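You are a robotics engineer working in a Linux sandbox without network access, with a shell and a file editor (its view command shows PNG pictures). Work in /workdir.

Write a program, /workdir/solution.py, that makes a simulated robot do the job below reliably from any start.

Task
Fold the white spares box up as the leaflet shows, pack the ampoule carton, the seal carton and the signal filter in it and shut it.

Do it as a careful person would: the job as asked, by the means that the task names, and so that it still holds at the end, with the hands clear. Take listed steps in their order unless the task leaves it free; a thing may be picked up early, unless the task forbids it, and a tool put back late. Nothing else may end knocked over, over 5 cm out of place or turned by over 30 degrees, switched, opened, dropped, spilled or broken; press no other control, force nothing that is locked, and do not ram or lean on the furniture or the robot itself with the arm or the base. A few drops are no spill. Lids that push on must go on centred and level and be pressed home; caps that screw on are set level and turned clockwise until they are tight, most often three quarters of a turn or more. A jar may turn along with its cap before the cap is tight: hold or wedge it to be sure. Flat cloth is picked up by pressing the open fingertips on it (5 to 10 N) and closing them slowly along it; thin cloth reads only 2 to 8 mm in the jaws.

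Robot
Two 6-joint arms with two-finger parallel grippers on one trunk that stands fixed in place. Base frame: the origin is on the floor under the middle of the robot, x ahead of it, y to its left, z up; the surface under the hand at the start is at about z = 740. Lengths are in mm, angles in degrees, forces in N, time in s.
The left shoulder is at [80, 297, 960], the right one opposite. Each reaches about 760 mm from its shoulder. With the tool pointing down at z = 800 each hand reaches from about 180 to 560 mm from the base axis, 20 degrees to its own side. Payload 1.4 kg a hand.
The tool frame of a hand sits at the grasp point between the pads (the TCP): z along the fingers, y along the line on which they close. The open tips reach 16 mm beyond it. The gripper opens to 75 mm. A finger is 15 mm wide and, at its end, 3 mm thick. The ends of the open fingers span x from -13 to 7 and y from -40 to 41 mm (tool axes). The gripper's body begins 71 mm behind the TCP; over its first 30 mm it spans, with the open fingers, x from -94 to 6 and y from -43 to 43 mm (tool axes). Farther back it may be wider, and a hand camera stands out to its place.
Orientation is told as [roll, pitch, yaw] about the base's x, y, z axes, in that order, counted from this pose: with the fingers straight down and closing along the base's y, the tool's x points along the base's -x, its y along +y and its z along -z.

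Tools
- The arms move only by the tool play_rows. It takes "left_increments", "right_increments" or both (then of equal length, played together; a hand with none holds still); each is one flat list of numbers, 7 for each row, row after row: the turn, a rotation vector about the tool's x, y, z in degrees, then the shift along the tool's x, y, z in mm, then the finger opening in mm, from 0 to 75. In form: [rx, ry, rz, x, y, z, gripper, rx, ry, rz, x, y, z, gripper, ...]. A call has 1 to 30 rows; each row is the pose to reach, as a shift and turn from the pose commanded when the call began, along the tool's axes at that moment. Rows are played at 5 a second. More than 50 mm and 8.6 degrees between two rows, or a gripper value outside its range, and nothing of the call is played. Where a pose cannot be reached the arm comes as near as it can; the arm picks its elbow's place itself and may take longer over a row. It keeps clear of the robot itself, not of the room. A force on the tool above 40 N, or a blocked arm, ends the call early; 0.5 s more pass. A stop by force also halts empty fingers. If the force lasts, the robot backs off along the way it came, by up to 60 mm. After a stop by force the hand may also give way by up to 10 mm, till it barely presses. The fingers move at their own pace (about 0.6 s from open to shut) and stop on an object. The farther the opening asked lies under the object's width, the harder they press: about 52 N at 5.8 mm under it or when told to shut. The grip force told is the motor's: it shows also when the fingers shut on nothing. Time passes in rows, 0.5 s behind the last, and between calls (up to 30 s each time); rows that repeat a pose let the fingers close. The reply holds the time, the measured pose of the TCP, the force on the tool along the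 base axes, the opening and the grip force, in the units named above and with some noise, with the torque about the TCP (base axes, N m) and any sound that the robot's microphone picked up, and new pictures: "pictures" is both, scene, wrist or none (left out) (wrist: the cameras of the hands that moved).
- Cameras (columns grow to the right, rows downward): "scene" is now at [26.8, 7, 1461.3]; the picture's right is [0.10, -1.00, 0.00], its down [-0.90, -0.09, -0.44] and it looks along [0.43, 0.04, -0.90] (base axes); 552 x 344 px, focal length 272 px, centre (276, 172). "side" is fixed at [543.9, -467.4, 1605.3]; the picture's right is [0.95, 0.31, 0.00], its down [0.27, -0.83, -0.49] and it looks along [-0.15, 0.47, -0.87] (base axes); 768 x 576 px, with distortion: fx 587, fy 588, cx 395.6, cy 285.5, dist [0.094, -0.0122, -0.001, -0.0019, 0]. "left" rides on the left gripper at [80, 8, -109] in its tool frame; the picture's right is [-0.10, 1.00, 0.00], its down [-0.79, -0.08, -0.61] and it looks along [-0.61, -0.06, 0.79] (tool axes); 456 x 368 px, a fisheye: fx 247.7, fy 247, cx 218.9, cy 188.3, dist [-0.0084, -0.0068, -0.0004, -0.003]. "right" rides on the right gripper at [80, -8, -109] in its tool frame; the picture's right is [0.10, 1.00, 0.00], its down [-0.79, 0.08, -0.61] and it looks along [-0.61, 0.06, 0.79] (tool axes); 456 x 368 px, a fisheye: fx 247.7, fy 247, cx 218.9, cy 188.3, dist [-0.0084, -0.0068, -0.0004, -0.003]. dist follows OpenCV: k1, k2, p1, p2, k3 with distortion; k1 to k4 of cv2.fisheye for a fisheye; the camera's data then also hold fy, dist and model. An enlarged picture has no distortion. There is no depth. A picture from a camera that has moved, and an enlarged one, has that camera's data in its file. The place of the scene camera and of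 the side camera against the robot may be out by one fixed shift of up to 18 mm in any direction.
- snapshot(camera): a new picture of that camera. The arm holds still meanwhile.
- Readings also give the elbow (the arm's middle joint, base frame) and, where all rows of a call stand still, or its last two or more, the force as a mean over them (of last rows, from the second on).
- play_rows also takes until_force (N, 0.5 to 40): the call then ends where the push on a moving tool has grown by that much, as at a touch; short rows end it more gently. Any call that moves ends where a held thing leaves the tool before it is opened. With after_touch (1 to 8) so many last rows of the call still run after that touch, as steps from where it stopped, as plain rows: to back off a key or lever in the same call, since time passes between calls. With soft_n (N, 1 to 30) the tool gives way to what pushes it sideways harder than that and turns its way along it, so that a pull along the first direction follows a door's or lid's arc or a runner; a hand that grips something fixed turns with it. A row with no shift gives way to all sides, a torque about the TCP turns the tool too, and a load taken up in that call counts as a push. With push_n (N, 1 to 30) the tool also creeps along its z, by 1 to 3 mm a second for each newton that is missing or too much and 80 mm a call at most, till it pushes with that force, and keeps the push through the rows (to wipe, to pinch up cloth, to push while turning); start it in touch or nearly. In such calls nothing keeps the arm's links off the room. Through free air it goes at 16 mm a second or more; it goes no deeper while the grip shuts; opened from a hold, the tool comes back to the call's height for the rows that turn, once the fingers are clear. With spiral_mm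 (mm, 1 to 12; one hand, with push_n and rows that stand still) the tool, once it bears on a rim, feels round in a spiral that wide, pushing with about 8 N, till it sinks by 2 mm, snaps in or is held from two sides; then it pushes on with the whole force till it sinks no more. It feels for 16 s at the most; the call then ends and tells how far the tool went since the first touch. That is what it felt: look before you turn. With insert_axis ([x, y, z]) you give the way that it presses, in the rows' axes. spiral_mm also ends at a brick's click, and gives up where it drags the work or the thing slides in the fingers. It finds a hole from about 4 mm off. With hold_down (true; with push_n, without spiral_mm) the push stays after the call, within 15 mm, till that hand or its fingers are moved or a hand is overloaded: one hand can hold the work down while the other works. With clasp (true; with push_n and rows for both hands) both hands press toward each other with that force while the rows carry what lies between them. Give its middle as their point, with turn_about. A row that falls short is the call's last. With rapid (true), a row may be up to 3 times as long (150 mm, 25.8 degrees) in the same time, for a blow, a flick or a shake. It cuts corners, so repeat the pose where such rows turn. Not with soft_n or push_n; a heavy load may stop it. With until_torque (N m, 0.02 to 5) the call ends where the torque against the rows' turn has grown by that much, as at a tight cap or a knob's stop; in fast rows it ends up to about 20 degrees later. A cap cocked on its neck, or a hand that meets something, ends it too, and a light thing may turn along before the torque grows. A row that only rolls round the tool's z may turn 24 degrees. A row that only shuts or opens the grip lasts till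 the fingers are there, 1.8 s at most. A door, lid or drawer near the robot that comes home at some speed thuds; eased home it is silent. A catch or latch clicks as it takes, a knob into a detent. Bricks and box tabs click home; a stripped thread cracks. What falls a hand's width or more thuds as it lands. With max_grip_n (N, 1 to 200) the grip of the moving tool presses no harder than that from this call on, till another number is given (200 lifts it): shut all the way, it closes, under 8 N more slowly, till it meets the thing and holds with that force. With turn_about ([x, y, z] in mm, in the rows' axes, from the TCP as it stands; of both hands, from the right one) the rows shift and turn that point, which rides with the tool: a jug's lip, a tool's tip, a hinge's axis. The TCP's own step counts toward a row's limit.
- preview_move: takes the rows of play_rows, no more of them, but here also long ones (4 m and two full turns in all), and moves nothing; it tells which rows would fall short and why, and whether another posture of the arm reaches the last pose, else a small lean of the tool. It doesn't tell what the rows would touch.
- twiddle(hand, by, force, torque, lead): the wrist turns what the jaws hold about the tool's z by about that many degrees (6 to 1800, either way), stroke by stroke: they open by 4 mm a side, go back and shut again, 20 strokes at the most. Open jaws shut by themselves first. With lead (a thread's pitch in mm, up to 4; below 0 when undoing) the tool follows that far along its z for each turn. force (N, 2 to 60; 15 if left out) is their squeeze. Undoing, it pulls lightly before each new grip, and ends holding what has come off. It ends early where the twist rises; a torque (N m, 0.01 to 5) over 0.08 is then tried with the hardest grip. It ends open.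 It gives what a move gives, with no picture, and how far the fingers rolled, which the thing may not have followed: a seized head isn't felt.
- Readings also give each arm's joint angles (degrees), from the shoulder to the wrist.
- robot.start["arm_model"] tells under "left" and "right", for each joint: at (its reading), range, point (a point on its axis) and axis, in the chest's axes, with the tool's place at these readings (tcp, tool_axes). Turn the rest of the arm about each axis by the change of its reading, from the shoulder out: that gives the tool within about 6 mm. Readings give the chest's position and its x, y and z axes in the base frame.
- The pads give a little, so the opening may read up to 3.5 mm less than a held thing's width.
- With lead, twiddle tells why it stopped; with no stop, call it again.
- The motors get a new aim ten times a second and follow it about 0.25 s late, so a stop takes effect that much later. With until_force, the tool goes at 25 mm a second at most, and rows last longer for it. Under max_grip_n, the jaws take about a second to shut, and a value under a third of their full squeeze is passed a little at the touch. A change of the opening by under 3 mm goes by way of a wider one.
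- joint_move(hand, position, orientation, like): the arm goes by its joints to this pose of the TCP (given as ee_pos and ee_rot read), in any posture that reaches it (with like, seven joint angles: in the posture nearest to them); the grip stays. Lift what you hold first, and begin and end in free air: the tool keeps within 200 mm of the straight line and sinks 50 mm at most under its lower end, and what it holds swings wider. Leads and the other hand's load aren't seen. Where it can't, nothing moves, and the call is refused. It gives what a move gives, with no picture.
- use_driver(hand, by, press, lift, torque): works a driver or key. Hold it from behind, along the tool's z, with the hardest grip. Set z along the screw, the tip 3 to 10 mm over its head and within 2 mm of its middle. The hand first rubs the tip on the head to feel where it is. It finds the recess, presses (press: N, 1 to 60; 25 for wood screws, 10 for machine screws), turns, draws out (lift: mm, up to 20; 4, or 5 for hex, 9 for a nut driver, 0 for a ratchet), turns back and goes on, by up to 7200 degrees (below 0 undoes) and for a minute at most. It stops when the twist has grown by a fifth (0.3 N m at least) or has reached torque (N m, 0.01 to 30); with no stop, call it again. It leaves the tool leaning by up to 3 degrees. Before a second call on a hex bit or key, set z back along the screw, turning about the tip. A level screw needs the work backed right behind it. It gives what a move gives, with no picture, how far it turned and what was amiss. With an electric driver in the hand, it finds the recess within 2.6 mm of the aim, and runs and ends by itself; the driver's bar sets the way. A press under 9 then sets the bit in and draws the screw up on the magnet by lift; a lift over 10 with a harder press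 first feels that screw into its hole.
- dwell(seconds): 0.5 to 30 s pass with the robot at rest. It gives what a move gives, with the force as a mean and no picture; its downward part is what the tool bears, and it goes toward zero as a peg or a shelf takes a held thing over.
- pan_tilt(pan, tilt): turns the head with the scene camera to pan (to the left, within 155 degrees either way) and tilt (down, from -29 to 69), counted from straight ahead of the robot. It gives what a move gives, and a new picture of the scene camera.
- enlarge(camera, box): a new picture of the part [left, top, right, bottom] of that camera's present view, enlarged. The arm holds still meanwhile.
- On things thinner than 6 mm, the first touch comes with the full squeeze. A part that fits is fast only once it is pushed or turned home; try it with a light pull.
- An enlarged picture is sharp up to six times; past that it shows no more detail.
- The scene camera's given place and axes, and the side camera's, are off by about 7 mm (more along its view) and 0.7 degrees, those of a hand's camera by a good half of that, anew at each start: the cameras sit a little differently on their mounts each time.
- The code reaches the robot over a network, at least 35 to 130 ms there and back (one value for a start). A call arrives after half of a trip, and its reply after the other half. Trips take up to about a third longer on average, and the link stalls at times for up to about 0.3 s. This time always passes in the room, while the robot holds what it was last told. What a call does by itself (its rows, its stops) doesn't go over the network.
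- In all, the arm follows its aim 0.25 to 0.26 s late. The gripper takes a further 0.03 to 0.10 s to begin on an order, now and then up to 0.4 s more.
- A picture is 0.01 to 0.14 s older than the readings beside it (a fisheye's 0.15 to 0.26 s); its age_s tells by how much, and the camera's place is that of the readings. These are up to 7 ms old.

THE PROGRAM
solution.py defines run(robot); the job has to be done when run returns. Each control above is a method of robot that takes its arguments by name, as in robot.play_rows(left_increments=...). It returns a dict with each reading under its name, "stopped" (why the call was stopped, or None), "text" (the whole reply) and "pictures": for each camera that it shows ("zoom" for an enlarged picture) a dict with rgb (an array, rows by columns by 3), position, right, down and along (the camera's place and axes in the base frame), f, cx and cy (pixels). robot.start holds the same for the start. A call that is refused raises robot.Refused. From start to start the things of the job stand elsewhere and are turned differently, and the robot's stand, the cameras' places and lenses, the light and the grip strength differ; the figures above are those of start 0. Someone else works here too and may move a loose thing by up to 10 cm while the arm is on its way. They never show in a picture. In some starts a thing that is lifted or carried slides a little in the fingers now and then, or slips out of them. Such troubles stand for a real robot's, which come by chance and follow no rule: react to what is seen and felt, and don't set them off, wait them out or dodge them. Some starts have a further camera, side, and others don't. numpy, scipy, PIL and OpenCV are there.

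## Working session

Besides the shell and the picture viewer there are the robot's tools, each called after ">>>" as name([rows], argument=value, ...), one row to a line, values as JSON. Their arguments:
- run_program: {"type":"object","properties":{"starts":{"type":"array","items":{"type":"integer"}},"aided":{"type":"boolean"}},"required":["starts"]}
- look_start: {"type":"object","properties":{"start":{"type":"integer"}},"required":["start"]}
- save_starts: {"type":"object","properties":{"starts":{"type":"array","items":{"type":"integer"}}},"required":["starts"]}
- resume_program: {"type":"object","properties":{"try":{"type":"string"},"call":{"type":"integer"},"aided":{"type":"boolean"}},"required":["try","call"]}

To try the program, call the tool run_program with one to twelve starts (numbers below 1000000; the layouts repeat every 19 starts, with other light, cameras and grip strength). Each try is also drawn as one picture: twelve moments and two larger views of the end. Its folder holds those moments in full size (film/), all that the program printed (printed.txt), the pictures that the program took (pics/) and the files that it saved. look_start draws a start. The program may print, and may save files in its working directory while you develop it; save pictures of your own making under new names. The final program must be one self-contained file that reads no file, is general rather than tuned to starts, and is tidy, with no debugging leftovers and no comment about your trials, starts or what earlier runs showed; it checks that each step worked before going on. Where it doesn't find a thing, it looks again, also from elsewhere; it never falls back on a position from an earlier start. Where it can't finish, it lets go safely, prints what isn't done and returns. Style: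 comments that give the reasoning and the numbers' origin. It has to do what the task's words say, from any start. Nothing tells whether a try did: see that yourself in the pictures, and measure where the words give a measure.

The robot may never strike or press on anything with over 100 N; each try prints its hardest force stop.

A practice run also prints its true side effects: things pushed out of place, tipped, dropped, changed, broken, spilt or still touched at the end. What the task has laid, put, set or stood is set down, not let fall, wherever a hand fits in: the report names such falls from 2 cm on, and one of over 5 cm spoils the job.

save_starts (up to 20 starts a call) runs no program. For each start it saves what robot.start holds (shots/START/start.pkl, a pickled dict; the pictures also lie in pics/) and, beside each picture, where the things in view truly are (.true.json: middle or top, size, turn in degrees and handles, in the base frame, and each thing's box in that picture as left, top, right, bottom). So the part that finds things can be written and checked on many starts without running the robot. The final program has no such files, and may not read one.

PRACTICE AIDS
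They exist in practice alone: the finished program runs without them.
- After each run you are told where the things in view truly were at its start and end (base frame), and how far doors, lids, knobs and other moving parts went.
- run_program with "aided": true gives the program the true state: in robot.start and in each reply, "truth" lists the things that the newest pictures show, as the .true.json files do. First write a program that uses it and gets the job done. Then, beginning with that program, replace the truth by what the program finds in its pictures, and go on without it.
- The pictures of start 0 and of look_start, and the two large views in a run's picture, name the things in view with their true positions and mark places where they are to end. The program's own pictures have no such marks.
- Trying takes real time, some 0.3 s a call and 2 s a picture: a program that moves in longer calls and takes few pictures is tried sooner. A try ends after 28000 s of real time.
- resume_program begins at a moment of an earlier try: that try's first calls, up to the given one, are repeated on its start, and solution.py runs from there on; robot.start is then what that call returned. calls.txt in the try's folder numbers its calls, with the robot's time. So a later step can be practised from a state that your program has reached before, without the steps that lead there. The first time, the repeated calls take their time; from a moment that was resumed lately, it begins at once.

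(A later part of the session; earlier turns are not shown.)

View /workdir/pics/a.png

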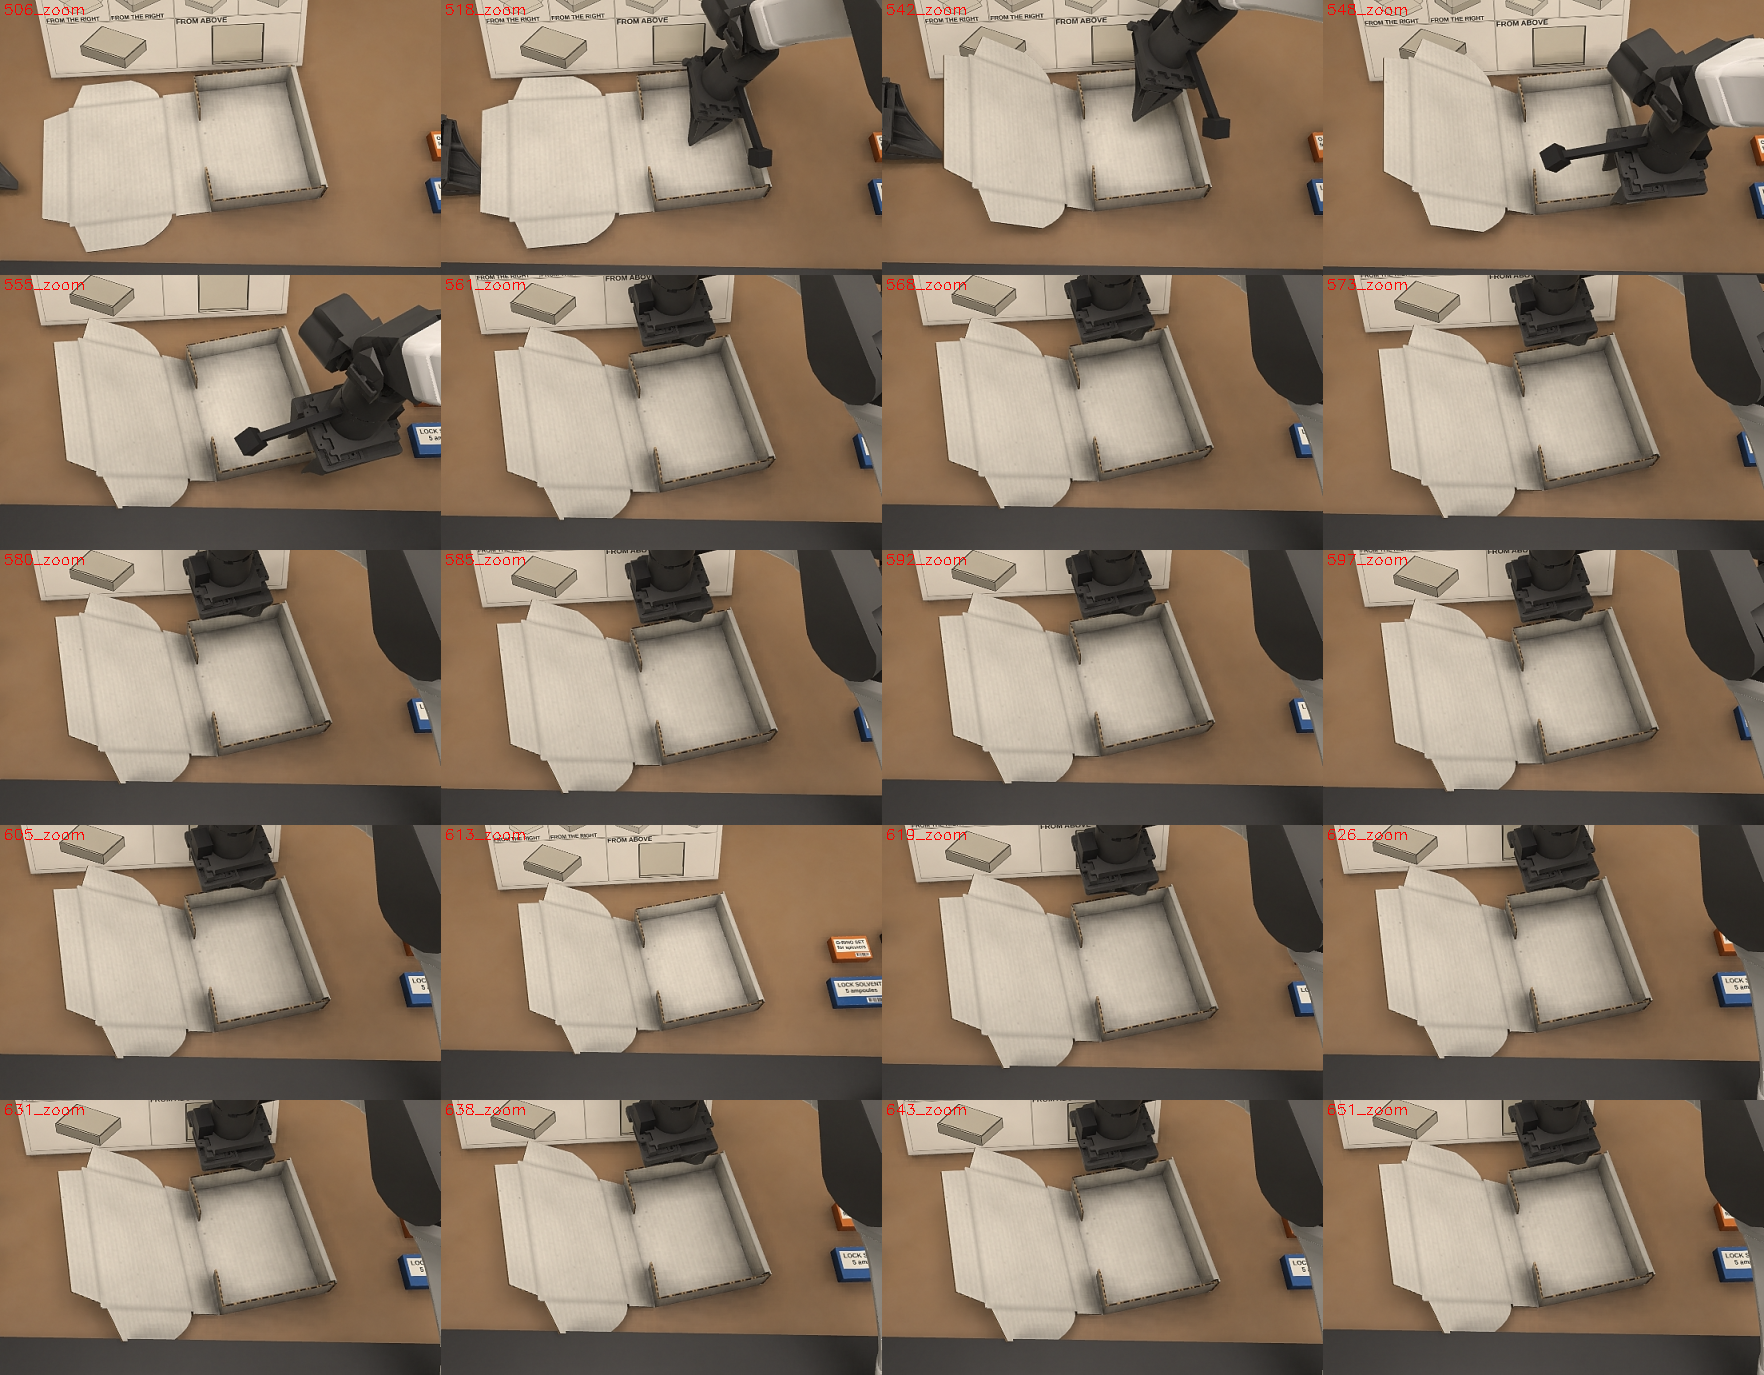

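```bash
cd /workdir; for f in runs/07[3-6]_start*/log.txt; do s=${f#*start}; s=${s%/log.txt}; echo "$f L$((s%19)) $(grep -E '^fold_in' $f | sed 's/fold_in //; s/lift /l/; s/room /r/' | tr '\n' ';') moves $(sed -n '/MARK fold_lid/,/MARK pack/p' $f | grep -c '^move_box')"; done; sed -n '/MARK fold_lid/,/MARK pack/p' runs/076_start116/log.txt | cut -c1-200
```

```text
runs/073_start67/log.txt L10  moves 0
runs/074_start57/log.txt L0 wing- l0 r16;wing+ l32 r3;wing+ l0 r26;flap l24 r14; moves 2
runs/074_start59/log.txt L2  moves 0
runs/074_start60/log.txt L3 wing+ l0 r-21; moves 7
runs/074_start61/log.txt L4 wing+ l0 r23;wing- l32 r11;wing- l0 r25;flap l0 r22; moves 2
runs/074_start62/log.txt L5 wing+ l0 r24;wing- l32 r16;flap l0 r22; moves 3
runs/074_start63/log.txt L6 wing+ l0 r20;wing- l32 r10;flap l0 r16; moves 2
runs/074_start64/log.txt L7 wing+ l0 r10;wing- l32 r13;flap l0 r20; moves 3
runs/074_start65/log.txt L8 wing+ l0 r21;wing- l32 r15;flap l0 r18; moves 2
runs/074_start67/log.txt L10  moves 0
runs/074_start68/log.txt L11 wing+ l0 r17;wing- l32 r10;wing- l0 r30;flap l0 r17; moves 2
runs/074_start73/log.txt L16 wing+ l0 r5;wing- l12 r2;flap l0 r17; moves 2
runs/074_start75/log.txt L18  moves 0
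runs/075_start58/log.txt L1 wing+ l0 r14;wing- l32 r13;flap l0 r24;flap l0 r28; moves 2
runs/075_start59/log.txt L2 wing+ l0 r9;wing- l32 r13;wing- l0 r30;flap l0 r25; moves 3
runs/075_start60/log.txt L3 wing+ l12 r23;wing- l32 r17;flap l0 r9;flap l0 r15; moves 2
runs/075_start63/log.txt L6  moves 0
runs/075_start66/log.txt L9 wing+ l0 r9;wing- l32 r5;wing- l0 r25;flap l24 r30; moves 2
runs/075_start67/log.txt L10 wing+ l0 r6;wing- l32 r15;wing- l0 r30;flap l12 r23;flap l12 r26; moves 2
runs/075_start69/log.txt L12 wing+ l0 r10;wing- l32 r12;wing- l0 r30;flap l12 r15;flap l0 r12;flap l24 r30; moves 3
runs/075_start70/log.txt L13 wing+ l0 r30;wing- l32 r12;flap l0 r5;flap l32 r30; moves 3
runs/075_start71/log.txt L14 wing+ l0 r28;wing- l32 r15;flap l0 r15;flap l0 r23;flap l0 r30; moves 2
runs/075_start72/log.txt L15 wing+ l0 r3;wing- l32 r17;flap l0 r19;flap l0 r27; moves 2
runs/075_start74/log.txt L17 wing+ l0 r26;wing- l32 r12;flap l12 r21; moves 3
runs/075_start75/log.txt L18 wing+ l0 r7;wing- l32 r12;wing- l0 r30;flap l12 r23;flap l12 r19;flap l12 r24; moves 3
runs/076_start100/log.txt L5 wing+ l0 r8;wing- l32 r13;wing- l0 r30;flap l24 r30; moves 2
runs/076_start101/log.txt L6 wing+ l0 r10;wing- l32 r16;wing- l0 r30;flap l12 r28; moves 2
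runs/076_start102/log.txt L7 wing+ l0 r10;wing- l32 r16;wing- l0 r30;flap l32 r27; moves 2
runs/076_start103/log.txt L8 wing+ l0 r9;wing- l32 r12;wing- l0 r30;flap l12 r18; moves 2
runs/076_start104/log.txt L9 wing+ l0 r5;wing- l32 r12;wing- l0 r26;flap l0 r30; moves 2
runs/076_start105/log.txt L10 wing+ l0 r6;wing- l32 r14;wing- l0 r30;flap l24 r30; moves 2
runs/076_start106/log.txt L11 wing+ l0 r30;wing- l32 r17;wing- l0 r30;flap l12 r30; moves 2
runs/076_start111/log.txt L16 wing+ l0 r9;wing- l32 r11;flap l0 r11; moves 2
runs/076_start116/log.txt L2 wing+ l0 r5;wing- l32 r14;wing- l0 r29;flap l0 r29; moves 3
runs/076_start117/log.txt L3 wing+ l12 r24;wing- l32 r17;wing- l0 r30;flap l12 r19; moves 2
runs/076_start95/log.txt L0 wing- l0 r16;wing+ l32 r15;wing+ l0 r30;flap l24 r30; moves 2
runs/076_start99/log.txt L4 wing+ l0 r1;wing- l32 r13;flap l12 r29; moves 2
MARK fold_lid 477 879.2
arrange [12] fine False fits 18 target [345. -70.] 22.5 score 12
move_box right ['side-', -20, 1] room 21
  look38 158/270 219/357 309/353 [374.8 -89.4  -0.3] y7.6 fw=91 top=82 iw=98 bw=40 lid=3 s-=90 fe-=91 be-=94 s+=89 fe+=92 be+=93   TRUE s-=91 fe-=90 fe+=90 be-=94 be+=94 fw=90 top=81 iw=98 bw=42 fl=1 
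  look39 196/294 202/332 347/391 [359.9 -75.7  -0.7] y19.0 fw=91 top=83 iw=99 bw=40 lid=2 s-=89 fe-=91 be-=93 s+=89 fe+=92 be+=93   TRUE s-=89 fe-=90 fe+=90 be-=94 fw=90 top=81 iw=98 bw=42 w+=1 fl=1 |
fold_in wing+ lift 0 room 5
  look40 85/134 106/137 366/443 [361.3 -74.8  -0. ] y19.5 fw=91 top=83 iw=99 bw=40 lid=2 s-=88 fe-=91 be-=94 s+=89 fe+=92 be+=94 w+=2   TRUE s-=89 s+=89 fe-=90 fe+=90 be+=94 fw=90 top=81 iw=98 bw=42 w
grip wing+ l t928 [128.1 201.5 109.2] F [ 0.6 -0.1  1.4] g 2.0 51.2 s+=89 fe-=90 fe+=90 be+=94 fw=90 top=81 iw=98 bw=40 lid=2 fl=1 | 359 -69 741 y19 t0
over 158 l t934 [ 66.3 196.7 117.2] F [-2.9  4.6  8.7] g 2.0 51.6 s+=89 fe-=90 fe+=90 be+=94 fw=90 top=81 iw=98 bw=36 lid=6 w+=156 fl=-10 | 359 -69 741 y19 t0
  look41 238/291 106/125 349/430 [361.6 -74.3  -0.1] y19.5 fw=91 top=83 iw=99 bw=42 lid=-2 s-=89 fe-=91 be-=94 s+=88 fe+=92 be+=94 w+=93   TRUE s-=89 s+=89 fe-=90 fe+=90 be+=94 fw=90 top=81 iw=98 bw=4
arrange [32] fine False fits 18 target [ 385. -145.] 7.500000000000003 score 8
move_box right ['side-', -20, 1] room 30
  look42 146/263 223/276 319/369 [361.3 -74.2  -0.3] y19.1 fw=91 top=83 iw=99 bw=42 lid=-2 s-=90 fe-=91 be-=94 s+=88 fe+=92 be+=94 w+=94   TRUE s-=89 fe-=90 fe+=90 be-=94 fw=90 top=81 iw=98 bw=40 w-=1
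  look43 159/273 163/316 336/381 [ 387.4 -142.    -0.2] y8.1 fw=90 top=83 iw=99 bw=41 lid=-2 s-=90 fe-=91 be-=94 s+=88 fe+=92 be+=94 w+=94   TRUE s-=89 fe-=90 fe+=90 be-=94 be+=94 fw=90 top=81 iw=98 b
fold_in wing- lift 32 room 14
  look44 159/206 95/122 305/368 [ 387.5 -141.1   -0.6] y9.2 fw=91 top=83 iw=99 bw=40 s-=89 fe-=91 be-=94 s+=89 fe+=92 be+=94 w+=94   TRUE s-=89 s+=88 fe-=90 fe+=90 be+=94 fw=90 top=81 iw=98 bw=40 w-=1
grip wing- l t1012 [-127.2  139.3  151.4] F [2.  0.2 0.5] g 2.0 52.3 s+=88 fe-=90 fe+=90 be+=94 fw=90 top=81 iw=98 bw=62 lid=9 fl=-1 | 387 -138 741 y9 t0
over 158 l t1018 [-69.3 195.4 114.4] F [-3.1  1.3  1.4] g 2.0 52.3 s+=88 fe-=90 fe+=90 be+=94 fw=90 top=81 iw=98 bw=40 lid=-2 w-=154 fl=-14 | 387 -138 742 y9 t0
  look45 162/243 58/81 321/378 [ 389.3 -142.9   -0.4] y9.2 fw=91 top=83 iw=99 bw=40 s-=88 fe-=91 be-=93 w-=88 s+=90 fe+=92 be+=94 w+=93   TRUE s-=89 s+=88 fe-=90 fe+=90 be+=94 fw=90 top=81 iw=98 bw=40
fold_in wing- lift 0 room 29
  look46 126/251 57/80 410/471 [ 389.3 -146.1    0. ] y9.9 fw=91 top=83 iw=99 bw=39 s-=88 fe-=91 be-=93 w-=88 s+=90 fe+=92 be+=94 w+=94   TRUE s-=89 s+=88 fe-=90 fe+=90 be+=94 fw=90 top=81 iw=98 bw=40
grip wing- l t1066 [-98.5 187.5 128.7] F [ 0.7 -0.2  0.3] g 2.4 52.3 s+=89 fe-=90 fe+=90 be+=94 fw=90 top=81 iw=98 bw=40 w-=88 fl=-1 | 389 -139 741 y10 t0
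over 158 l t1072 [-68.  201.5 113.9] F [-3.8  2.   1.6] g 2.4 52.0 s+=89 fe-=90 fe+=90 be+=94 fw=90 top=81 iw=98 bw=40 w-=155 fl=-16 | 389 -139 742 y10 t0
  look47 184/302 59/81 305/367 [ 391.5 -143.8   -0.3] y9.8 fw=91 top=83 iw=99 bw=37 lid=2 s-=87 fe-=91 be-=93 w-=90 s+=91 fe+=92 be+=94 w+=93   TRUE s-=89 s+=89 fe-=90 fe+=90 be+=94 fw=90 top=81 iw=98
arrange [0] fine False fits 7 target [365. -70.] 0.0 score 15
move_box right ['side-', -20, -1] room 30
  look48 185/253 185/326 325/341 [ 391.1 -141.3   -0.3] y9.9 fw=90 top=83 iw=99 bw=37 lid=2 s-=88 fe-=91 be-=93 w-=91 s+=90 fe+=92 be+=94 w+=93   TRUE s-=89 fe-=90 fe+=90 be-=94 be+=94 fw=90 top=81 iw
  look49 188/254 205/281 239/252 [368.1 -69.7  -0.2] y-0.1 fw=91 top=83 iw=99 bw=37 lid=2 s-=89 fe-=91 be-=93 w-=90 s+=91 fe+=92 be+=94 w+=94   TRUE s-=90 fe-=90 fe+=90 be-=94 fw=90 top=81 iw=98 bw=40
fold_in flap lift 0 room 29
  look50 72/155 53/82 466/521 [371.4 -72.8   0.2] y0.1 fw=91 top=83 iw=99 bw=36 lid=3 fl=2 s-=87 fe-=91 be-=94 w-=90 s+=91 fe+=92 be+=94 w+=93   TRUE s-=90 s+=89 fe-=90 fe+=90 be-=94 be+=94 fw=90 top=
grip flap l t1144 [ -7.7 256.2 142.1] F [-0.1  0.3 -0.1] g 1.9 51.5 s+=89 fe-=90 fe+=90 be+=94 fw=90 top=81 iw=98 bw=39 w-=90 fl=3 | 368 -67 741 y0 t0
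over 107 l t1150 [ -7.3 217.8 142.2] F [-1.4  4.4  1.2] g 1.9 52.2 s+=89 fe-=90 fe+=90 be+=94 fw=90 top=81 iw=98 lid=2 w-=90 w+=93 fl=106 | 368 -67 741 y0 t0
  look51 249/378 53/81 390/435 [371.  -74.7  -0.1] y0.1 fw=91 top=83 iw=99 bw=37 lid=2 fl=59 s-=88 fe-=91 be-=94 w-=90 s+=90 fe+=92 be+=94 w+=94   TRUE s-=90 s+=89 fe-=90 fe+=90 be+=94 fw=90 top=81 iw
MARK pack 595 1180.9
```

```bash
cd /workdir; cat t_w6.py; cat ld.py | head -30; grep -n "DEV" src/move.py; cat src/arm.py | grep -v '# DEV$' | tail -140
```

```text
exec(open('/workdir/ld.py').read())
def log(*a): pass
from multiprocessing import Pool
def J(st): 
    job=unplain(pickle.load(open('runs/071_start%d/mark_fold_lid.pkl'%st,'rb'))['job']); job.wary=0; return job
def holding(box): return across(box, -22, CARD, -25, 0, push=(0, -20), u=40)
def taking(box,name, lift, short):
    there, steep = lid_grip(box, name, box.angle[name]), lid_grip(box, name, box.angle[name], lift, lean=name == 'flap')
    return touching(there.p + there.R @ TIP, steep.R, 45, [0, 0, 16 + short])
def parts(job,arm,pose,beside=None):
    q, spare = arm.joints(pose); sl=np.minimum(q - arm.limits[:, 0], arm.limits[:, 1] - q)
    p, R = arm.chain(q)[:2]; points = p + HAND @ R.T
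    off = (p + GUARDED @ R.T)[:, ::2] - GUARDED_EDGE
    d=dict(reach=spare-10,guard=(np.hypot(*off.clip(0).T) + off.max(1).clip(max=0)).min() - 22,plat=(points - PLATFORM[-1])[:, ::2].max(1).min() - 6,
      foot=np.linalg.norm(points[:, :2] - arm.points[0, :2], axis=1).min() - 70,leaf=job.around.off_leaflet(pose.p + HAND @ pose.R.T))
    d['J%d'%sl.argmin()]=3*sl.min()
    if beside is not None: d['arms']=cdist(arm.forearm(pose), job.rig.other(arm).forearm(beside)).min() - 155
    k=min(d,key=d.get); return k,round(d[k])
if __name__=='__main__':
  for st in (68,59,60):
    job=J(st); holder,arm=job.hands; print(st,'leaflet',job.around.foot.round(), 'errors',arm.error[12:15].round())
    for x in (365,395,425):
      for yaw in (0,10,22):
        for lift in (0,32):
            b=Box(x,-70,yaw,job.box.angle).copy(back=40); n='wing-'
            out=[parts(job,arm,taking(b,n,lift,s)) for s in (70,0)]+[parts(job,arm,lid_grip(b,n,a,lift),holding(b)) for a in (0,20,45,80,120,158)]
            if st==68 or x==365: print(x,yaw,lift,'fits %.0f'%job.fits(b),' '.join('%s %d'%o for o in out))
import os; os.environ['SRC']='job move fold steps'
exec(open('/workdir/lib.py').read())
def unplain(o):
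    if isinstance(o, (list, tuple)): return type(o)(unplain(x) for x in o)
    if isinstance(o, dict):
        d = {k: unplain(x) for k, x in o.items() if k != '__c'}
        if '__c' not in o: return d
        x = object.__new__(globals()[o['__c']]); x.__dict__.update(d); return x
    return o
def load(n,m): return unplain(pickle.load(open(glob.glob('runs/%03d_*'%n)[0]+'/mark_%s.pkl'%m,'rb'))['job'])
20:                log('TROUBLE', reason, T())  # DEV
86:            log('arrange', option and [getattr(o, 'name', o) for o in option], 'fine', fine, 'fits %.0f' % self.fits(self.box), 'target', target.o[:2], target.yaw, 'score %.0f' % score)  # DEV
110:        log('move_box', arm.name, how, 'room %.0f' % room)  # DEV
161:        log('draw_near', item.name, arm.name, tilt, 'room %.0f' % room)  # DEV
231:        hand(self, 'grip ' + name, arm)  # DEV
245:        hand(self, 'down ' + name, arm)  # DEV
260:                log('TROUBLE', trouble, T())  # DEV

    def call(self, control, **arguments):
        try:
            reply = getattr(self.robot, control)(**arguments)
        except self.robot.Refused as refusal:
            raise Trouble('%s was refused: %s' % (control, refusal))
        self.clicks += sum(line.count('click') for line in reply['text'].splitlines() if line.startswith('heard'))
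        if 'clock' in reply:
            for arm in self.arms:
                arm.read(reply)
        return reply

    def other(self, arm):
        return self.arms[arm is self.arms[0]]

    def play(self, paths, laden=False, **options):
        """Play a row for each pose, of one arm or of both together. Tells whether the rows ran to their end."""
        count = max(map(len, paths.values()))
        ahead = {arm: [arm.command(pose) for pose in path + path[-1:] * (count - len(path))] for arm, path in paths.items()}
        for arm, path in paths.items():
            arm.goal = path[-1]
        slips = 0
        while all(ahead.values()):
            ahead = self.in_rows(ahead)
            arguments, played = {}, 30
            for arm, rows in ahead.items():
                p, R = arm.sent
                arguments[arm.name + '_increments'] = [float(x) for row in rows[:30]
                                                       for x in (*to_rv(R.T @ row.R), *(row.p - p) @ R, row.gap)]
                arm.sent = rows[:30][-1].p, rows[:30][-1].R
            reply = self.call('play_rows', **arguments, **options)
            if reply['stopped'] or 'out of reach' in reply['text']:
                short = max(np.linalg.norm(arm.sent[0] - arm.told[0]) for arm in ahead)
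                upset = self.arms if reply['stopped'] else list(ahead)      # a stop also takes the other hand's push away
                for arm in upset:
                    arm.sent, arm.in_step = arm.told, False
                # Card that only brushes both pads counts as held, and its going stops the call. The rest is then played on.
                slip = re.search(r'row (\d+).*left the tool', reply['text'])
                if slip and slips < 4 and not laden:
                    played, slips, count = int(slip[1]) - 1, slips + 1, max(map(len, ahead.values()))
                    ahead = {arm: ahead.get(arm) or [arm.command(arm.goal)] * count for arm in self.arms}
                elif reply['stopped'] or short > 12:
                    for arm in upset:
                        arm.goal = Pose(arm.p, arm.R, arm.goal.gap)
                    return False
            ahead = {arm: rows[played:] for arm, rows in ahead.items()}
        return True

    @staticmethod
    def in_rows(commands):
        """The same commands with more between them where need be: a row may be 50 mm and 8.6 degrees long."""
        rows = {arm: [] for arm in commands}
        for step in zip(*commands.values()):
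            starts = [rows[arm][-1] if rows[arm] else Pose(*arm.sent, 0) for arm in commands]
            parts = 1 + int(max(max(np.linalg.norm(b.p - a.p) / 49, np.linalg.norm(to_rv(b.R @ a.R.T)) / 8.5)
                                for a, b in zip(starts, step)))
            for arm, a, b in zip(commands, starts, step):
                rows[arm] += [a.toward(b, (k + 1) / parts) for k in range(parts)]
        return rows

    @staticmethod
    def line(start, *poses, speed=120, spin=40):
        """Rows, five a second, that go through these poses at this speed (mm/s) and spin (degrees/s)."""
        rows = []
        for a, b in zip((start,) + poses, poses):
            count = int(max(np.linalg.norm(b.p - a.p) / speed, np.linalg.norm(to_rv(b.R @ a.R.T)) / spin) * 5 - 1e-6) + 1
            rows += [a.toward(b, (k + 1) / count) for k in range(count)]
        return rows

    def go(self, arm, *poses, speed=120, spin=40, **options):
        return self.play({arm: self.line(arm.goal, *poses, speed=speed, spin=spin)}, **options)

    def must(self, arm, *poses, **options):
        if not self.go(arm, *poses, **options):
            raise Trouble('the %s hand was stopped on its way' % arm.name)

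    def together(self, goals, speed, spin=15):
        """Both hands, each to its pose, so that they arrive at the same time."""
        count = max(len(self.line(arm.goal, pose, speed=speed, spin=spin)) for arm, pose in goals.items())
        if not self.play({arm: [arm.goal.toward(pose, (k + 1) / count) for k in range(count)] for arm, pose in goals.items()}):
            raise Trouble('the hands were stopped on their way')

    def insist(self, goals):
        """The same, and then lower the aims till the hands are as low as they should be, with up to 14 N more."""
        for _ in range(5):
            self.together(goals, 30)
            high = {arm: (arm.point(pose.at) - pose.p - pose.R @ pose.at)[2] for arm, pose in goals.items()}
            if max(high.values()) < 2.5:
                break
            for arm in goals:
                arm.trim[2] = max(arm.trim[2] - np.clip(high[arm], -4, 10), -30)

    def settle(self, arm):
        """Friction leaves the hand a millimetre or three short; aim that much farther from now on."""
        arm.trim = arm.trim + np.clip(arm.goal.p - arm.p, -4, 4)

    def travel(self, arm, pose, height, again=True):
        """Up to a clear height, across, and down to a pose in free air."""
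        arm.trim = np.zeros(3)
        start, end = [arm.eased(end.raised(max(0, height - end.p[2]))) for end in (arm.goal, pose)]
        rows = self.line(arm.goal, start, speed=200)
        if not arm.in_step:     # after a stop the commanded pose is unknown, and only a joint move sets it anew
            self.play({arm: rows})
            arm.sent, rows = arm.told, []
            with suppress(Trouble):
                self.call('joint_move', hand=arm.name, position=arm.told[0].tolist(), like=np.insert(arm.q, 2, 0).tolist(),
                          orientation=Rot.from_matrix(arm.told[1] @ DOWN).as_euler('xyz', degrees=True).tolist())
                arm.in_step = True
        rows += self.line(start, *map(arm.eased, arm.ways(start, end, 3)), end, speed=230, spin=42) + self.line(end, pose, speed=200)
        if not self.play({arm: rows}):
            if not again or np.linalg.norm(arm.p - pose.p) > 30:
                raise Trouble('the %s hand was stopped on its way' % arm.name)
            self.travel(arm, pose, 0, again=False)      # it is all but there

    def cover(self, view, arm, margin):
        """Mark what an arm hides in a view."""
        for side in (-1, 1):
            view.hide(arm.point(finger_points(arm.gap, side)), margin)
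        view.hide(arm.point(block((6, -30, -94), (-46, 46), (-71, -100))), margin)
        if np.linalg.norm(view.p - arm.point(arm.mount[0])) > 30:
            view.hide(arm.point(np.r_[LENS, block((0, -75), (-30, 30), (-100, -200))]), margin)
            points = arm.chain(arm.q)[2]
            for a, b in zip(points[1:4], points[2:5]):
                view.hide(np.r_[a + block(*[(-50, 50)] * 3), b + block(*[(-50, 50)] * 3)], margin)

    def hand_view(self, arm, doubt, margin=5):
        """A picture of a hand's camera, placed by the calibrated arm."""
        view = View(self.call('snapshot', camera=arm.name)['pictures'][arm.name], doubt)
        view.p, view.R = arm.camera(arm.p, arm.R, arm.error)
        return self.covered(view, margin)

    def covered(self, view, margin):
        if view.fisheye is None:
            view.hide(PLATFORM, 4)
        for arm in self.arms:
            self.cover(view, arm, margin)
        return view

    def rest(self):
        self.call('dwell', seconds=0.5)     # a fisheye's picture is up to a quarter of a second old
```

```bash
cd /workdir; ./mk LAST=fold_lid QUIET=1
```

```text
(no output)
```

>>> run_program(starts=[135,154], aided=true)

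```text
start 135: the program ran to its end; ended at 1667 s after 925 calls; force stops 0; side effects: none; picture: runs/078_start135/film.png
truly, at the start (base frame, mm): white spares box middle [283.0, 10.0, 741.0], turned -16.0 degrees; ampoule carton middle [267.0, -284.0, 750.0], turned -22.0 degrees; white spares box inside top [284.0, 11.0, 743.0], turned -16.0 degrees; seal carton middle [488.0, -267.0, 750.0], turned 60.0 degrees; signal filter middle [237.0, 529.0, 750.0], turned -36.0 degrees; white spares box lid middle [339.0, 208.0, 741.0], turned to 0.0 degrees (shut 90.0, open 0.0); white spares box back wall middle [312.0, 111.0, 741.0], turned to -0.0 degrees (shut 90.0, open 0.0); white spares box right lid wing middle [451.0, 179.0, 741.0], turned to 0.0 degrees (shut 90.0, open 0.0); white spares box right back ear middle [433.0, 77.0, 741.0], turned to 0.0 degrees (shut 90.0, open 0.0); white spares box lid flap middle [366.0, 300.0, 741.0], turned to 0.0 degrees (shut 90.0, open 0.0); white spares box left lid wing middle [229.0, 243.0, 741.0], turned to 0.0 degrees (shut 90.0, open 0.0); white spares box left back ear middle [191.0, 145.0, 741.0], turned to 0.0 degrees (shut 90.0, open 0.0); white spares box wall top middle [247.0, -118.0, 741.0], turned to -0.0 degrees (shut 90.0, open 0.0); white spares box front wall middle [254.0, -92.0, 741.0], turned to -0.0 degrees (shut 90.0, open 0.0); white spares box inner wall middle [239.0, -144.0, 741.0], turned to -0.0 degrees (shut 90.0, open 0.0); white spares box right front ear middle [375.0, -128.0, 741.0], turned to -0.0 degrees (shut 90.0, open 0.0)
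truly, at the end (base frame, mm): white spares box middle [344.0, -135.0, 741.0], turned 12.0 degrees; ampoule carton middle [288.0, -378.0, 750.0], turned -88.0 degrees; white spares box inside top [344.0, -133.0, 743.0], turned 12.0 degrees; seal carton middle [366.0, -374.0, 750.0], turned -87.0 degrees; signal filter middle [366.0, -459.0, 750.0], turned 1.0 degrees
truly, parts that move: white spares box lid turns from 90 (shut) to 0 (open) degrees: 0 at the start, -2.4 to 13.3 on the way, -0.6 at the end; white spares box back wall turns from 90 (shut) to 0 (open) degrees: -0 at the start, -2.7 to 90.9 on the way, 40.7 at the end; white spares box right lid wing turns from 90 (shut) to 0 (open) degrees: 0 at the start, -1.5 to 0.9 on the way, -1.4 at the end; white spares box right back ear turns from 90 (shut) to 0 (open) degrees: 0 at the start, -48.2 to 157.3 on the way, 93.2 at the end; white spares box lid flap turns from 90 (shut) to 0 (open) degrees: 0 at the start, 0 to 2.9 on the way, 0.3 at the end; white spares box left lid wing turns from 90 (shut) to 0 (open) degrees: 0 at the start, 0 to 0.8 on the way, 0.8 at the end; white spares box left back ear turns from 90 (shut) to 0 (open) degrees: 0 at the start, -29.4 to 158.5 on the way, 93.8 at the end; white spares box wall top turns from 90 (shut) to 0 (open) degrees: -0 at the start, -0.3 to 98.3 on the way, 79.6 at the end
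FAILED fold_lid Trouble('the wing+ was missed')

start 154: the program ran to its end; ended at 1126 s after 612 calls; force stops 2, the hardest at 40 N; side effects: none; picture: runs/078_start154/film.png
truly, at the start (base frame, mm): white spares box middle [283.0, 10.0, 741.0], turned -16.0 degrees; ampoule carton middle [267.0, -284.0, 750.0], turned -22.0 degrees; white spares box inside top [284.0, 11.0, 743.0], turned -16.0 degrees; seal carton middle [488.0, -267.0, 750.0], turned 60.0 degrees; signal filter middle [237.0, 529.0, 750.0], turned -36.0 degrees; white spares box back wall middle [312.0, 111.0, 741.0], turned to -0.0 degrees (shut 90.0, open 0.0); white spares box lid middle [339.0, 208.0, 741.0], turned to 0.0 degrees (shut 90.0, open 0.0); white spares box left back ear middle [191.0, 145.0, 741.0], turned to 0.0 degrees (shut 90.0, open 0.0); white spares box right back ear middle [433.0, 77.0, 741.0], turned to 0.0 degrees (shut 90.0, open 0.0); white spares box left lid wing middle [229.0, 243.0, 741.0], turned to 0.0 degrees (shut 90.0, open 0.0); white spares box right lid wing middle [451.0, 179.0, 741.0], turned to 0.0 degrees (shut 90.0, open 0.0); white spares box left side middle [162.0, 44.0, 741.0], turned to 0.0 degrees (shut 90.0, open 0.0); white spares box right side middle [404.0, -25.0, 741.0], turned to 0.0 degrees (shut 90.0, open 0.0); white spares box lid flap middle [366.0, 300.0, 741.0], turned to 0.0 degrees (shut 90.0, open 0.0); white spares box inner wall middle [239.0, -144.0, 741.0], turned to -0.0 degrees (shut 90.0, open 0.0); white spares box wall top middle [247.0, -118.0, 741.0], turned to -0.0 degrees (shut 90.0, open 0.0)
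truly, at the end (base frame, mm): white spares box middle [353.0, -67.0, 741.0], turned 0.0 degrees; ampoule carton middle [254.0, -375.0, 750.0], turned -90.0 degrees; white spares box inside top [353.0, -65.0, 743.0], turned 0.0 degrees; seal carton middle [333.0, -376.0, 750.0], turned -87.0 degrees; signal filter middle [332.0, -457.0, 750.0], turned 0.0 degrees
truly, parts that move: white spares box back wall turns from 90 (shut) to 0 (open) degrees: -0 at the start, -1.8 to 91.3 on the way, 39.8 at the end; white spares box lid turns from 90 (shut) to 0 (open) degrees: 0 at the start, -0.3 to 13.1 on the way, -0.3 at the end; white spares box left back ear turns from 90 (shut) to 0 (open) degrees: 0 at the start, -28.8 to 158.6 on the way, 94.5 at the end; white spares box right back ear turns from 90 (shut) to 0 (open) degrees: 0 at the start, -14.6 to 157.6 on the way, 93.8 at the end; white spares box left lid wing turns from 90 (shut) to 0 (open) degrees: 0 at the start, 0 to 154.1 on the way, 92.2 at the end; white spares box right lid wing turns from 90 (shut) to 0 (open) degrees: 0 at the start, 0 to 155.8 on the way, 93 at the end; white spares box left side turns from 90 (shut) to 0 (open) degrees: 0 at the start, 0 to 148.3 on the way, 89.6 at the end; white spares box right side turns from 90 (shut) to 0 (open) degrees: 0 at the start, 0 to 142.9 on the way, 88.6 at the end
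```

```bash
cd /workdir; sed -n '/MARK fold_lid/,$p' runs/078_start135/log.txt | grep -v "^  look" | cut -c1-170 | head -90; echo; sed -n '/MARK fold_lid/,$p' runs/078_start154/log.txt | grep -v "^  look" | cut -c1-170 | head -30
```

```text
MARK fold_lid 530 940.9
arrange [12] fine False fits 16 target [ 315. -115.] 15.000000000000002 score 10
move_box right ['side-', -20, 1] room 6
arrange [0] fine False fits 41 target [ 315. -100.] 15.000000000000002 score 10
move_box right ['side+', -20, -1] room 25
arrange [0] fine False fits 35 target [ 315. -115.] 15.000000000000002 score 10
move_box right ['side+', -20, -1] room 25
arrange [0] fine False fits 37 target [ 315. -115.] 15.000000000000002 score 10
move_box right ['side+', -20, -1] room 26
arrange [0] fine False fits 37 target [ 315. -115.] 15.000000000000002 score 10
move_box right ['side+', -20, -1] room 25
fold_in wing+ lift 0 room -9
grip wing+ l t1060 [143.2 199.9 104.7] F [ 4.6 -0.3  1.2] g 0.2 40.2 s-=89 s+=88 fe-=90 fe+=90 be+=94 fw=90 top=79 iw=100 bw=42 | 345 -109 742 y15 t0
TROUBLE the wing+ was missed s-=89 s+=88 fe-=90 fe+=90 be+=94 fw=90 top=79 iw=100 bw=42 | 345 -109 742 y15 t0
arrange [0] fine False fits 33 target [ 315. -115.] 15.000000000000002 score 17
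move_box right ['side+', -20, -1] room 15
arrange [0] fine False fits 39 target [ 315. -130.] 15.000000000000002 score 17
move_box right ['side+', -20, -1] room 24
arrange [0] fine False fits 40 target [ 315. -130.] 15.000000000000002 score 17
move_box right ['side+', -20, -1] room 26
arrange [0] fine False fits 40 target [ 315. -130.] 15.000000000000002 score 17
move_box right ['side+', -20, -1] room 27
arrange [0] fine False fits 40 target [ 315. -130.] 15.000000000000002 score 17
move_box right ['side+', -20, -1] room 26
fold_in wing+ lift 0 room -4
grip wing+ l t1193 [144.1 199.1  98.6] F [10.  -1.4 -0.3] g 0.0 40.7 s-=89 s+=88 fe-=90 fe+=90 be+=94 fw=90 top=79 iw=100 bw=40 | 344 -128 743 y15 t1
TROUBLE the wing+ was missed s-=89 s+=88 fe-=90 fe+=90 be+=94 fw=90 top=79 iw=100 bw=40 | 344 -128 743 y15 t1
arrange [0] fine False fits 35 target [ 305. -130.] 15.000000000000002 score 23
move_box right ['side+', -20, 1] room 20
arrange [0] fine False fits 42 target [ 305. -130.] 15.000000000000002 score 23
move_box right ['side+', -20, -1] room 28
arrange [0] fine False fits 40 target [ 305. -130.] 15.000000000000002 score 23
move_box right ['side+', -20, -1] room 29
arrange [0] fine False fits 40 target [ 305. -130.] 15.000000000000002 score 23
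move_box right ['side+', -20, -1] room 28
arrange [0] fine False fits 40 target [ 305. -130.] 15.000000000000002 score 23
move_box right ['side+', -20, -1] room 28
fold_in wing+ lift 0 room -3
grip wing+ l t1343 [143.9 201.4 107.9] F [10.1 -0.7  1. ] g 1.2 52.1 s-=89 s+=88 fe-=90 fe+=90 be+=93 fw=90 top=80 iw=100 bw=41 | 342 -131 741 y13 t0
    > play_rows stopped in row 6 (left hand): the held thing left the tool; the commanded pose is now the measured one
    > play_rows stopped in row 3 (left hand): the arm was blocked; the commanded pose is now the measured one
  resync left [0. 0. 0.]
arrange [12] fine False fits 20 target [ 315. -130.] 15.000000000000002 score 21
move_box right ['side+', -20, 1] room 9
  resync right [1.3 0.2 3.8]
arrange [0] fine False fits 37 target [ 315. -160.] 15.000000000000002 score 21
move_box right ['side+', -20, -1] room 20
arrange [0] fine False fits 45 target [ 315. -160.] 15.000000000000002 score 21
move_box right ['side+', -20, -1] room 30
arrange [0] fine False fits 46 target [ 305. -115.] 15.000000000000002 score 21
move_box right ['side+', -20, 1] room 30
arrange [0] fine False fits 39 target [ 305. -130.] 15.000000000000002 score 23
move_box right ['side+', -20, -1] room 28
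TROUBLE the box could not be brought within reach s+=92 fe-=90 fe+=90 be+=93 fw=90 top=80 iw=99 bw=43 w+=-1 | 337 -118 741 y12 t0
arrange [0] fine False fits 41 target [ 305. -130.] 15.000000000000002 score 23
move_box right ['side+', -20, -1] room 29
arrange [0] fine False fits 39 target [ 305. -130.] 15.000000000000002 score 23
move_box right ['side+', -20, -1] room 30
arrange [0] fine False fits 39 target [ 305. -130.] 15.000000000000002 score 23
move_box right ['side+', -20, -1] room 30
arrange [0] fine False fits 38 target [ 305. -130.] 15.000000000000002 score 23
move_box right ['side+', -20, -1] room 30
arrange [0] fine False fits 39 target [ 305. -130.] 15.000000000000002 score 23
move_box right ['side+', -20, -1] room 30
fold_in wing+ lift 0 room -8
grip wing+ l t1636 [139.3 201.1 100.3] F [ 4.5 -0.3 -0.3] g 0.1 40.5 s-=89 s+=88 fe-=90 fe+=90 be+=93 fw=90 top=80 iw=99 bw=42 w+=-1 | 340 -128 741 y13 t0
TROUBLE the wing+ was missed s-=89 s+=88 fe-=90 fe+=90 be+=93 fw=90 top=80 iw=99 bw=42 w+=-1 | 340 -128 741 y13 t0
Traceback (most recent call last):
  File "solution.py", line 2344, in run
    getattr(job, f)()
    ~~~~~~~~~~~~~~~^^
  File "solution.py", line 2097, in fold_lid
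    self.fold_in(name, 92, 15)
    ~~~~~~~~~~~~^^^^^^^^^^^^^^
  File "solution.py", line 2092, in fold_in
    self.attempt(action, lambda: self.box.angle[name] > rest - 4, loose, tries=5)
    ~~~~~~~~~~~~^^^^^^^^^^^^^^^^^^^^^^^^^^^^^^^^^^^^^^^^^^^^^^^^^^^^^^^^^^^^^^^^^
  File "solution.py", line 1287, in attempt
    raise Trouble(reason)
<run_path>.Trouble: the wing+ was missed

END t1652 s-=89 fe-=90 fe+=90 fw=90 top=80 iw=99 | 344 -135 741 y12 t0

MARK fold_lid 506 866.0
arrange [12] fine False fits 20 target [355. -70.] 22.5 score 12
move_box right ['side-', -20, 1] room 25
fold_in wing+ lift 0 room 6
grip wing+ l t910 [130.5 201.7 114.3] F [0.7 1.2 1.4] g 1.7 52.1 s-=89 s+=89 fe-=90 fe+=90 be+=94 fw=90 top=80 iw=99 bw=43 w+=1 fl=1 | 357 -68 741 y19 t0
over 158 l t917 [ 65.4 196.6 121.2] F [-3.1  5.3  9.7] g 1.8 51.8 s+=89 fe-=90 fe+=90 be+=94 fw=90 top=80 iw=99 bw=35 lid=9 w+=156 fl=-8 | 358 -68 741 y19 t0
arrange [32] fine False fits 23 target [ 395. -115.] 7.500000000000003 score 9
move_box right ['side-', -20, 1] room 30
fold_in wing- lift 32 room 10
grip wing- l t993 [-129.8  141.3  152.1] F [ 1.8 -0.1 -0.1] g 2.0 51.5 s+=88 fe-=90 fe+=90 be+=94 fw=90 top=80 iw=99 bw=62 lid=8 w-=1 fl=-1 | 384 -106 741 y10 t0
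over 158 l t999 [-68.7 197.9 115.5] F [-3.5  0.6  0.6] g 2.0 51.8 s+=88 fe-=90 fe+=90 be+=94 fw=90 top=80 iw=99 bw=39 w-=154 fl=-13 | 384 -106 742 y10 t0
arrange [0] fine False fits 11 target [365. -70.] 0.0 score 15
move_box right ['side-', -20, -1] room 18
fold_in flap lift 32 room 23
grip flap l t1070 [-10.9 166.1 204.1] F [-0.7  0.8 -0.4] g 1.8 52.2 s+=89 fe-=90 fe+=90 be+=94 fw=90 top=80 iw=99 bw=64 lid=3 w-=92 fl=4 | 352 -67 741 y1 t0
over 107 l t1077 [-10.  218.1 142.3] F [-1.8  2.9  1.1] g 2.3 52.4 s+=89 fe-=90 fe+=90 be+=94 fw=90 top=80 iw=99 lid=2 w-=92 w+=93 fl=105 | 353 -67 741 y0 t0
MARK end 605 1106.7
END t1114 fe-=90 fe+=90 fw=90 top=80 iw=99 w-=92 fl=58 | 353 -67 741 y0 t0
```

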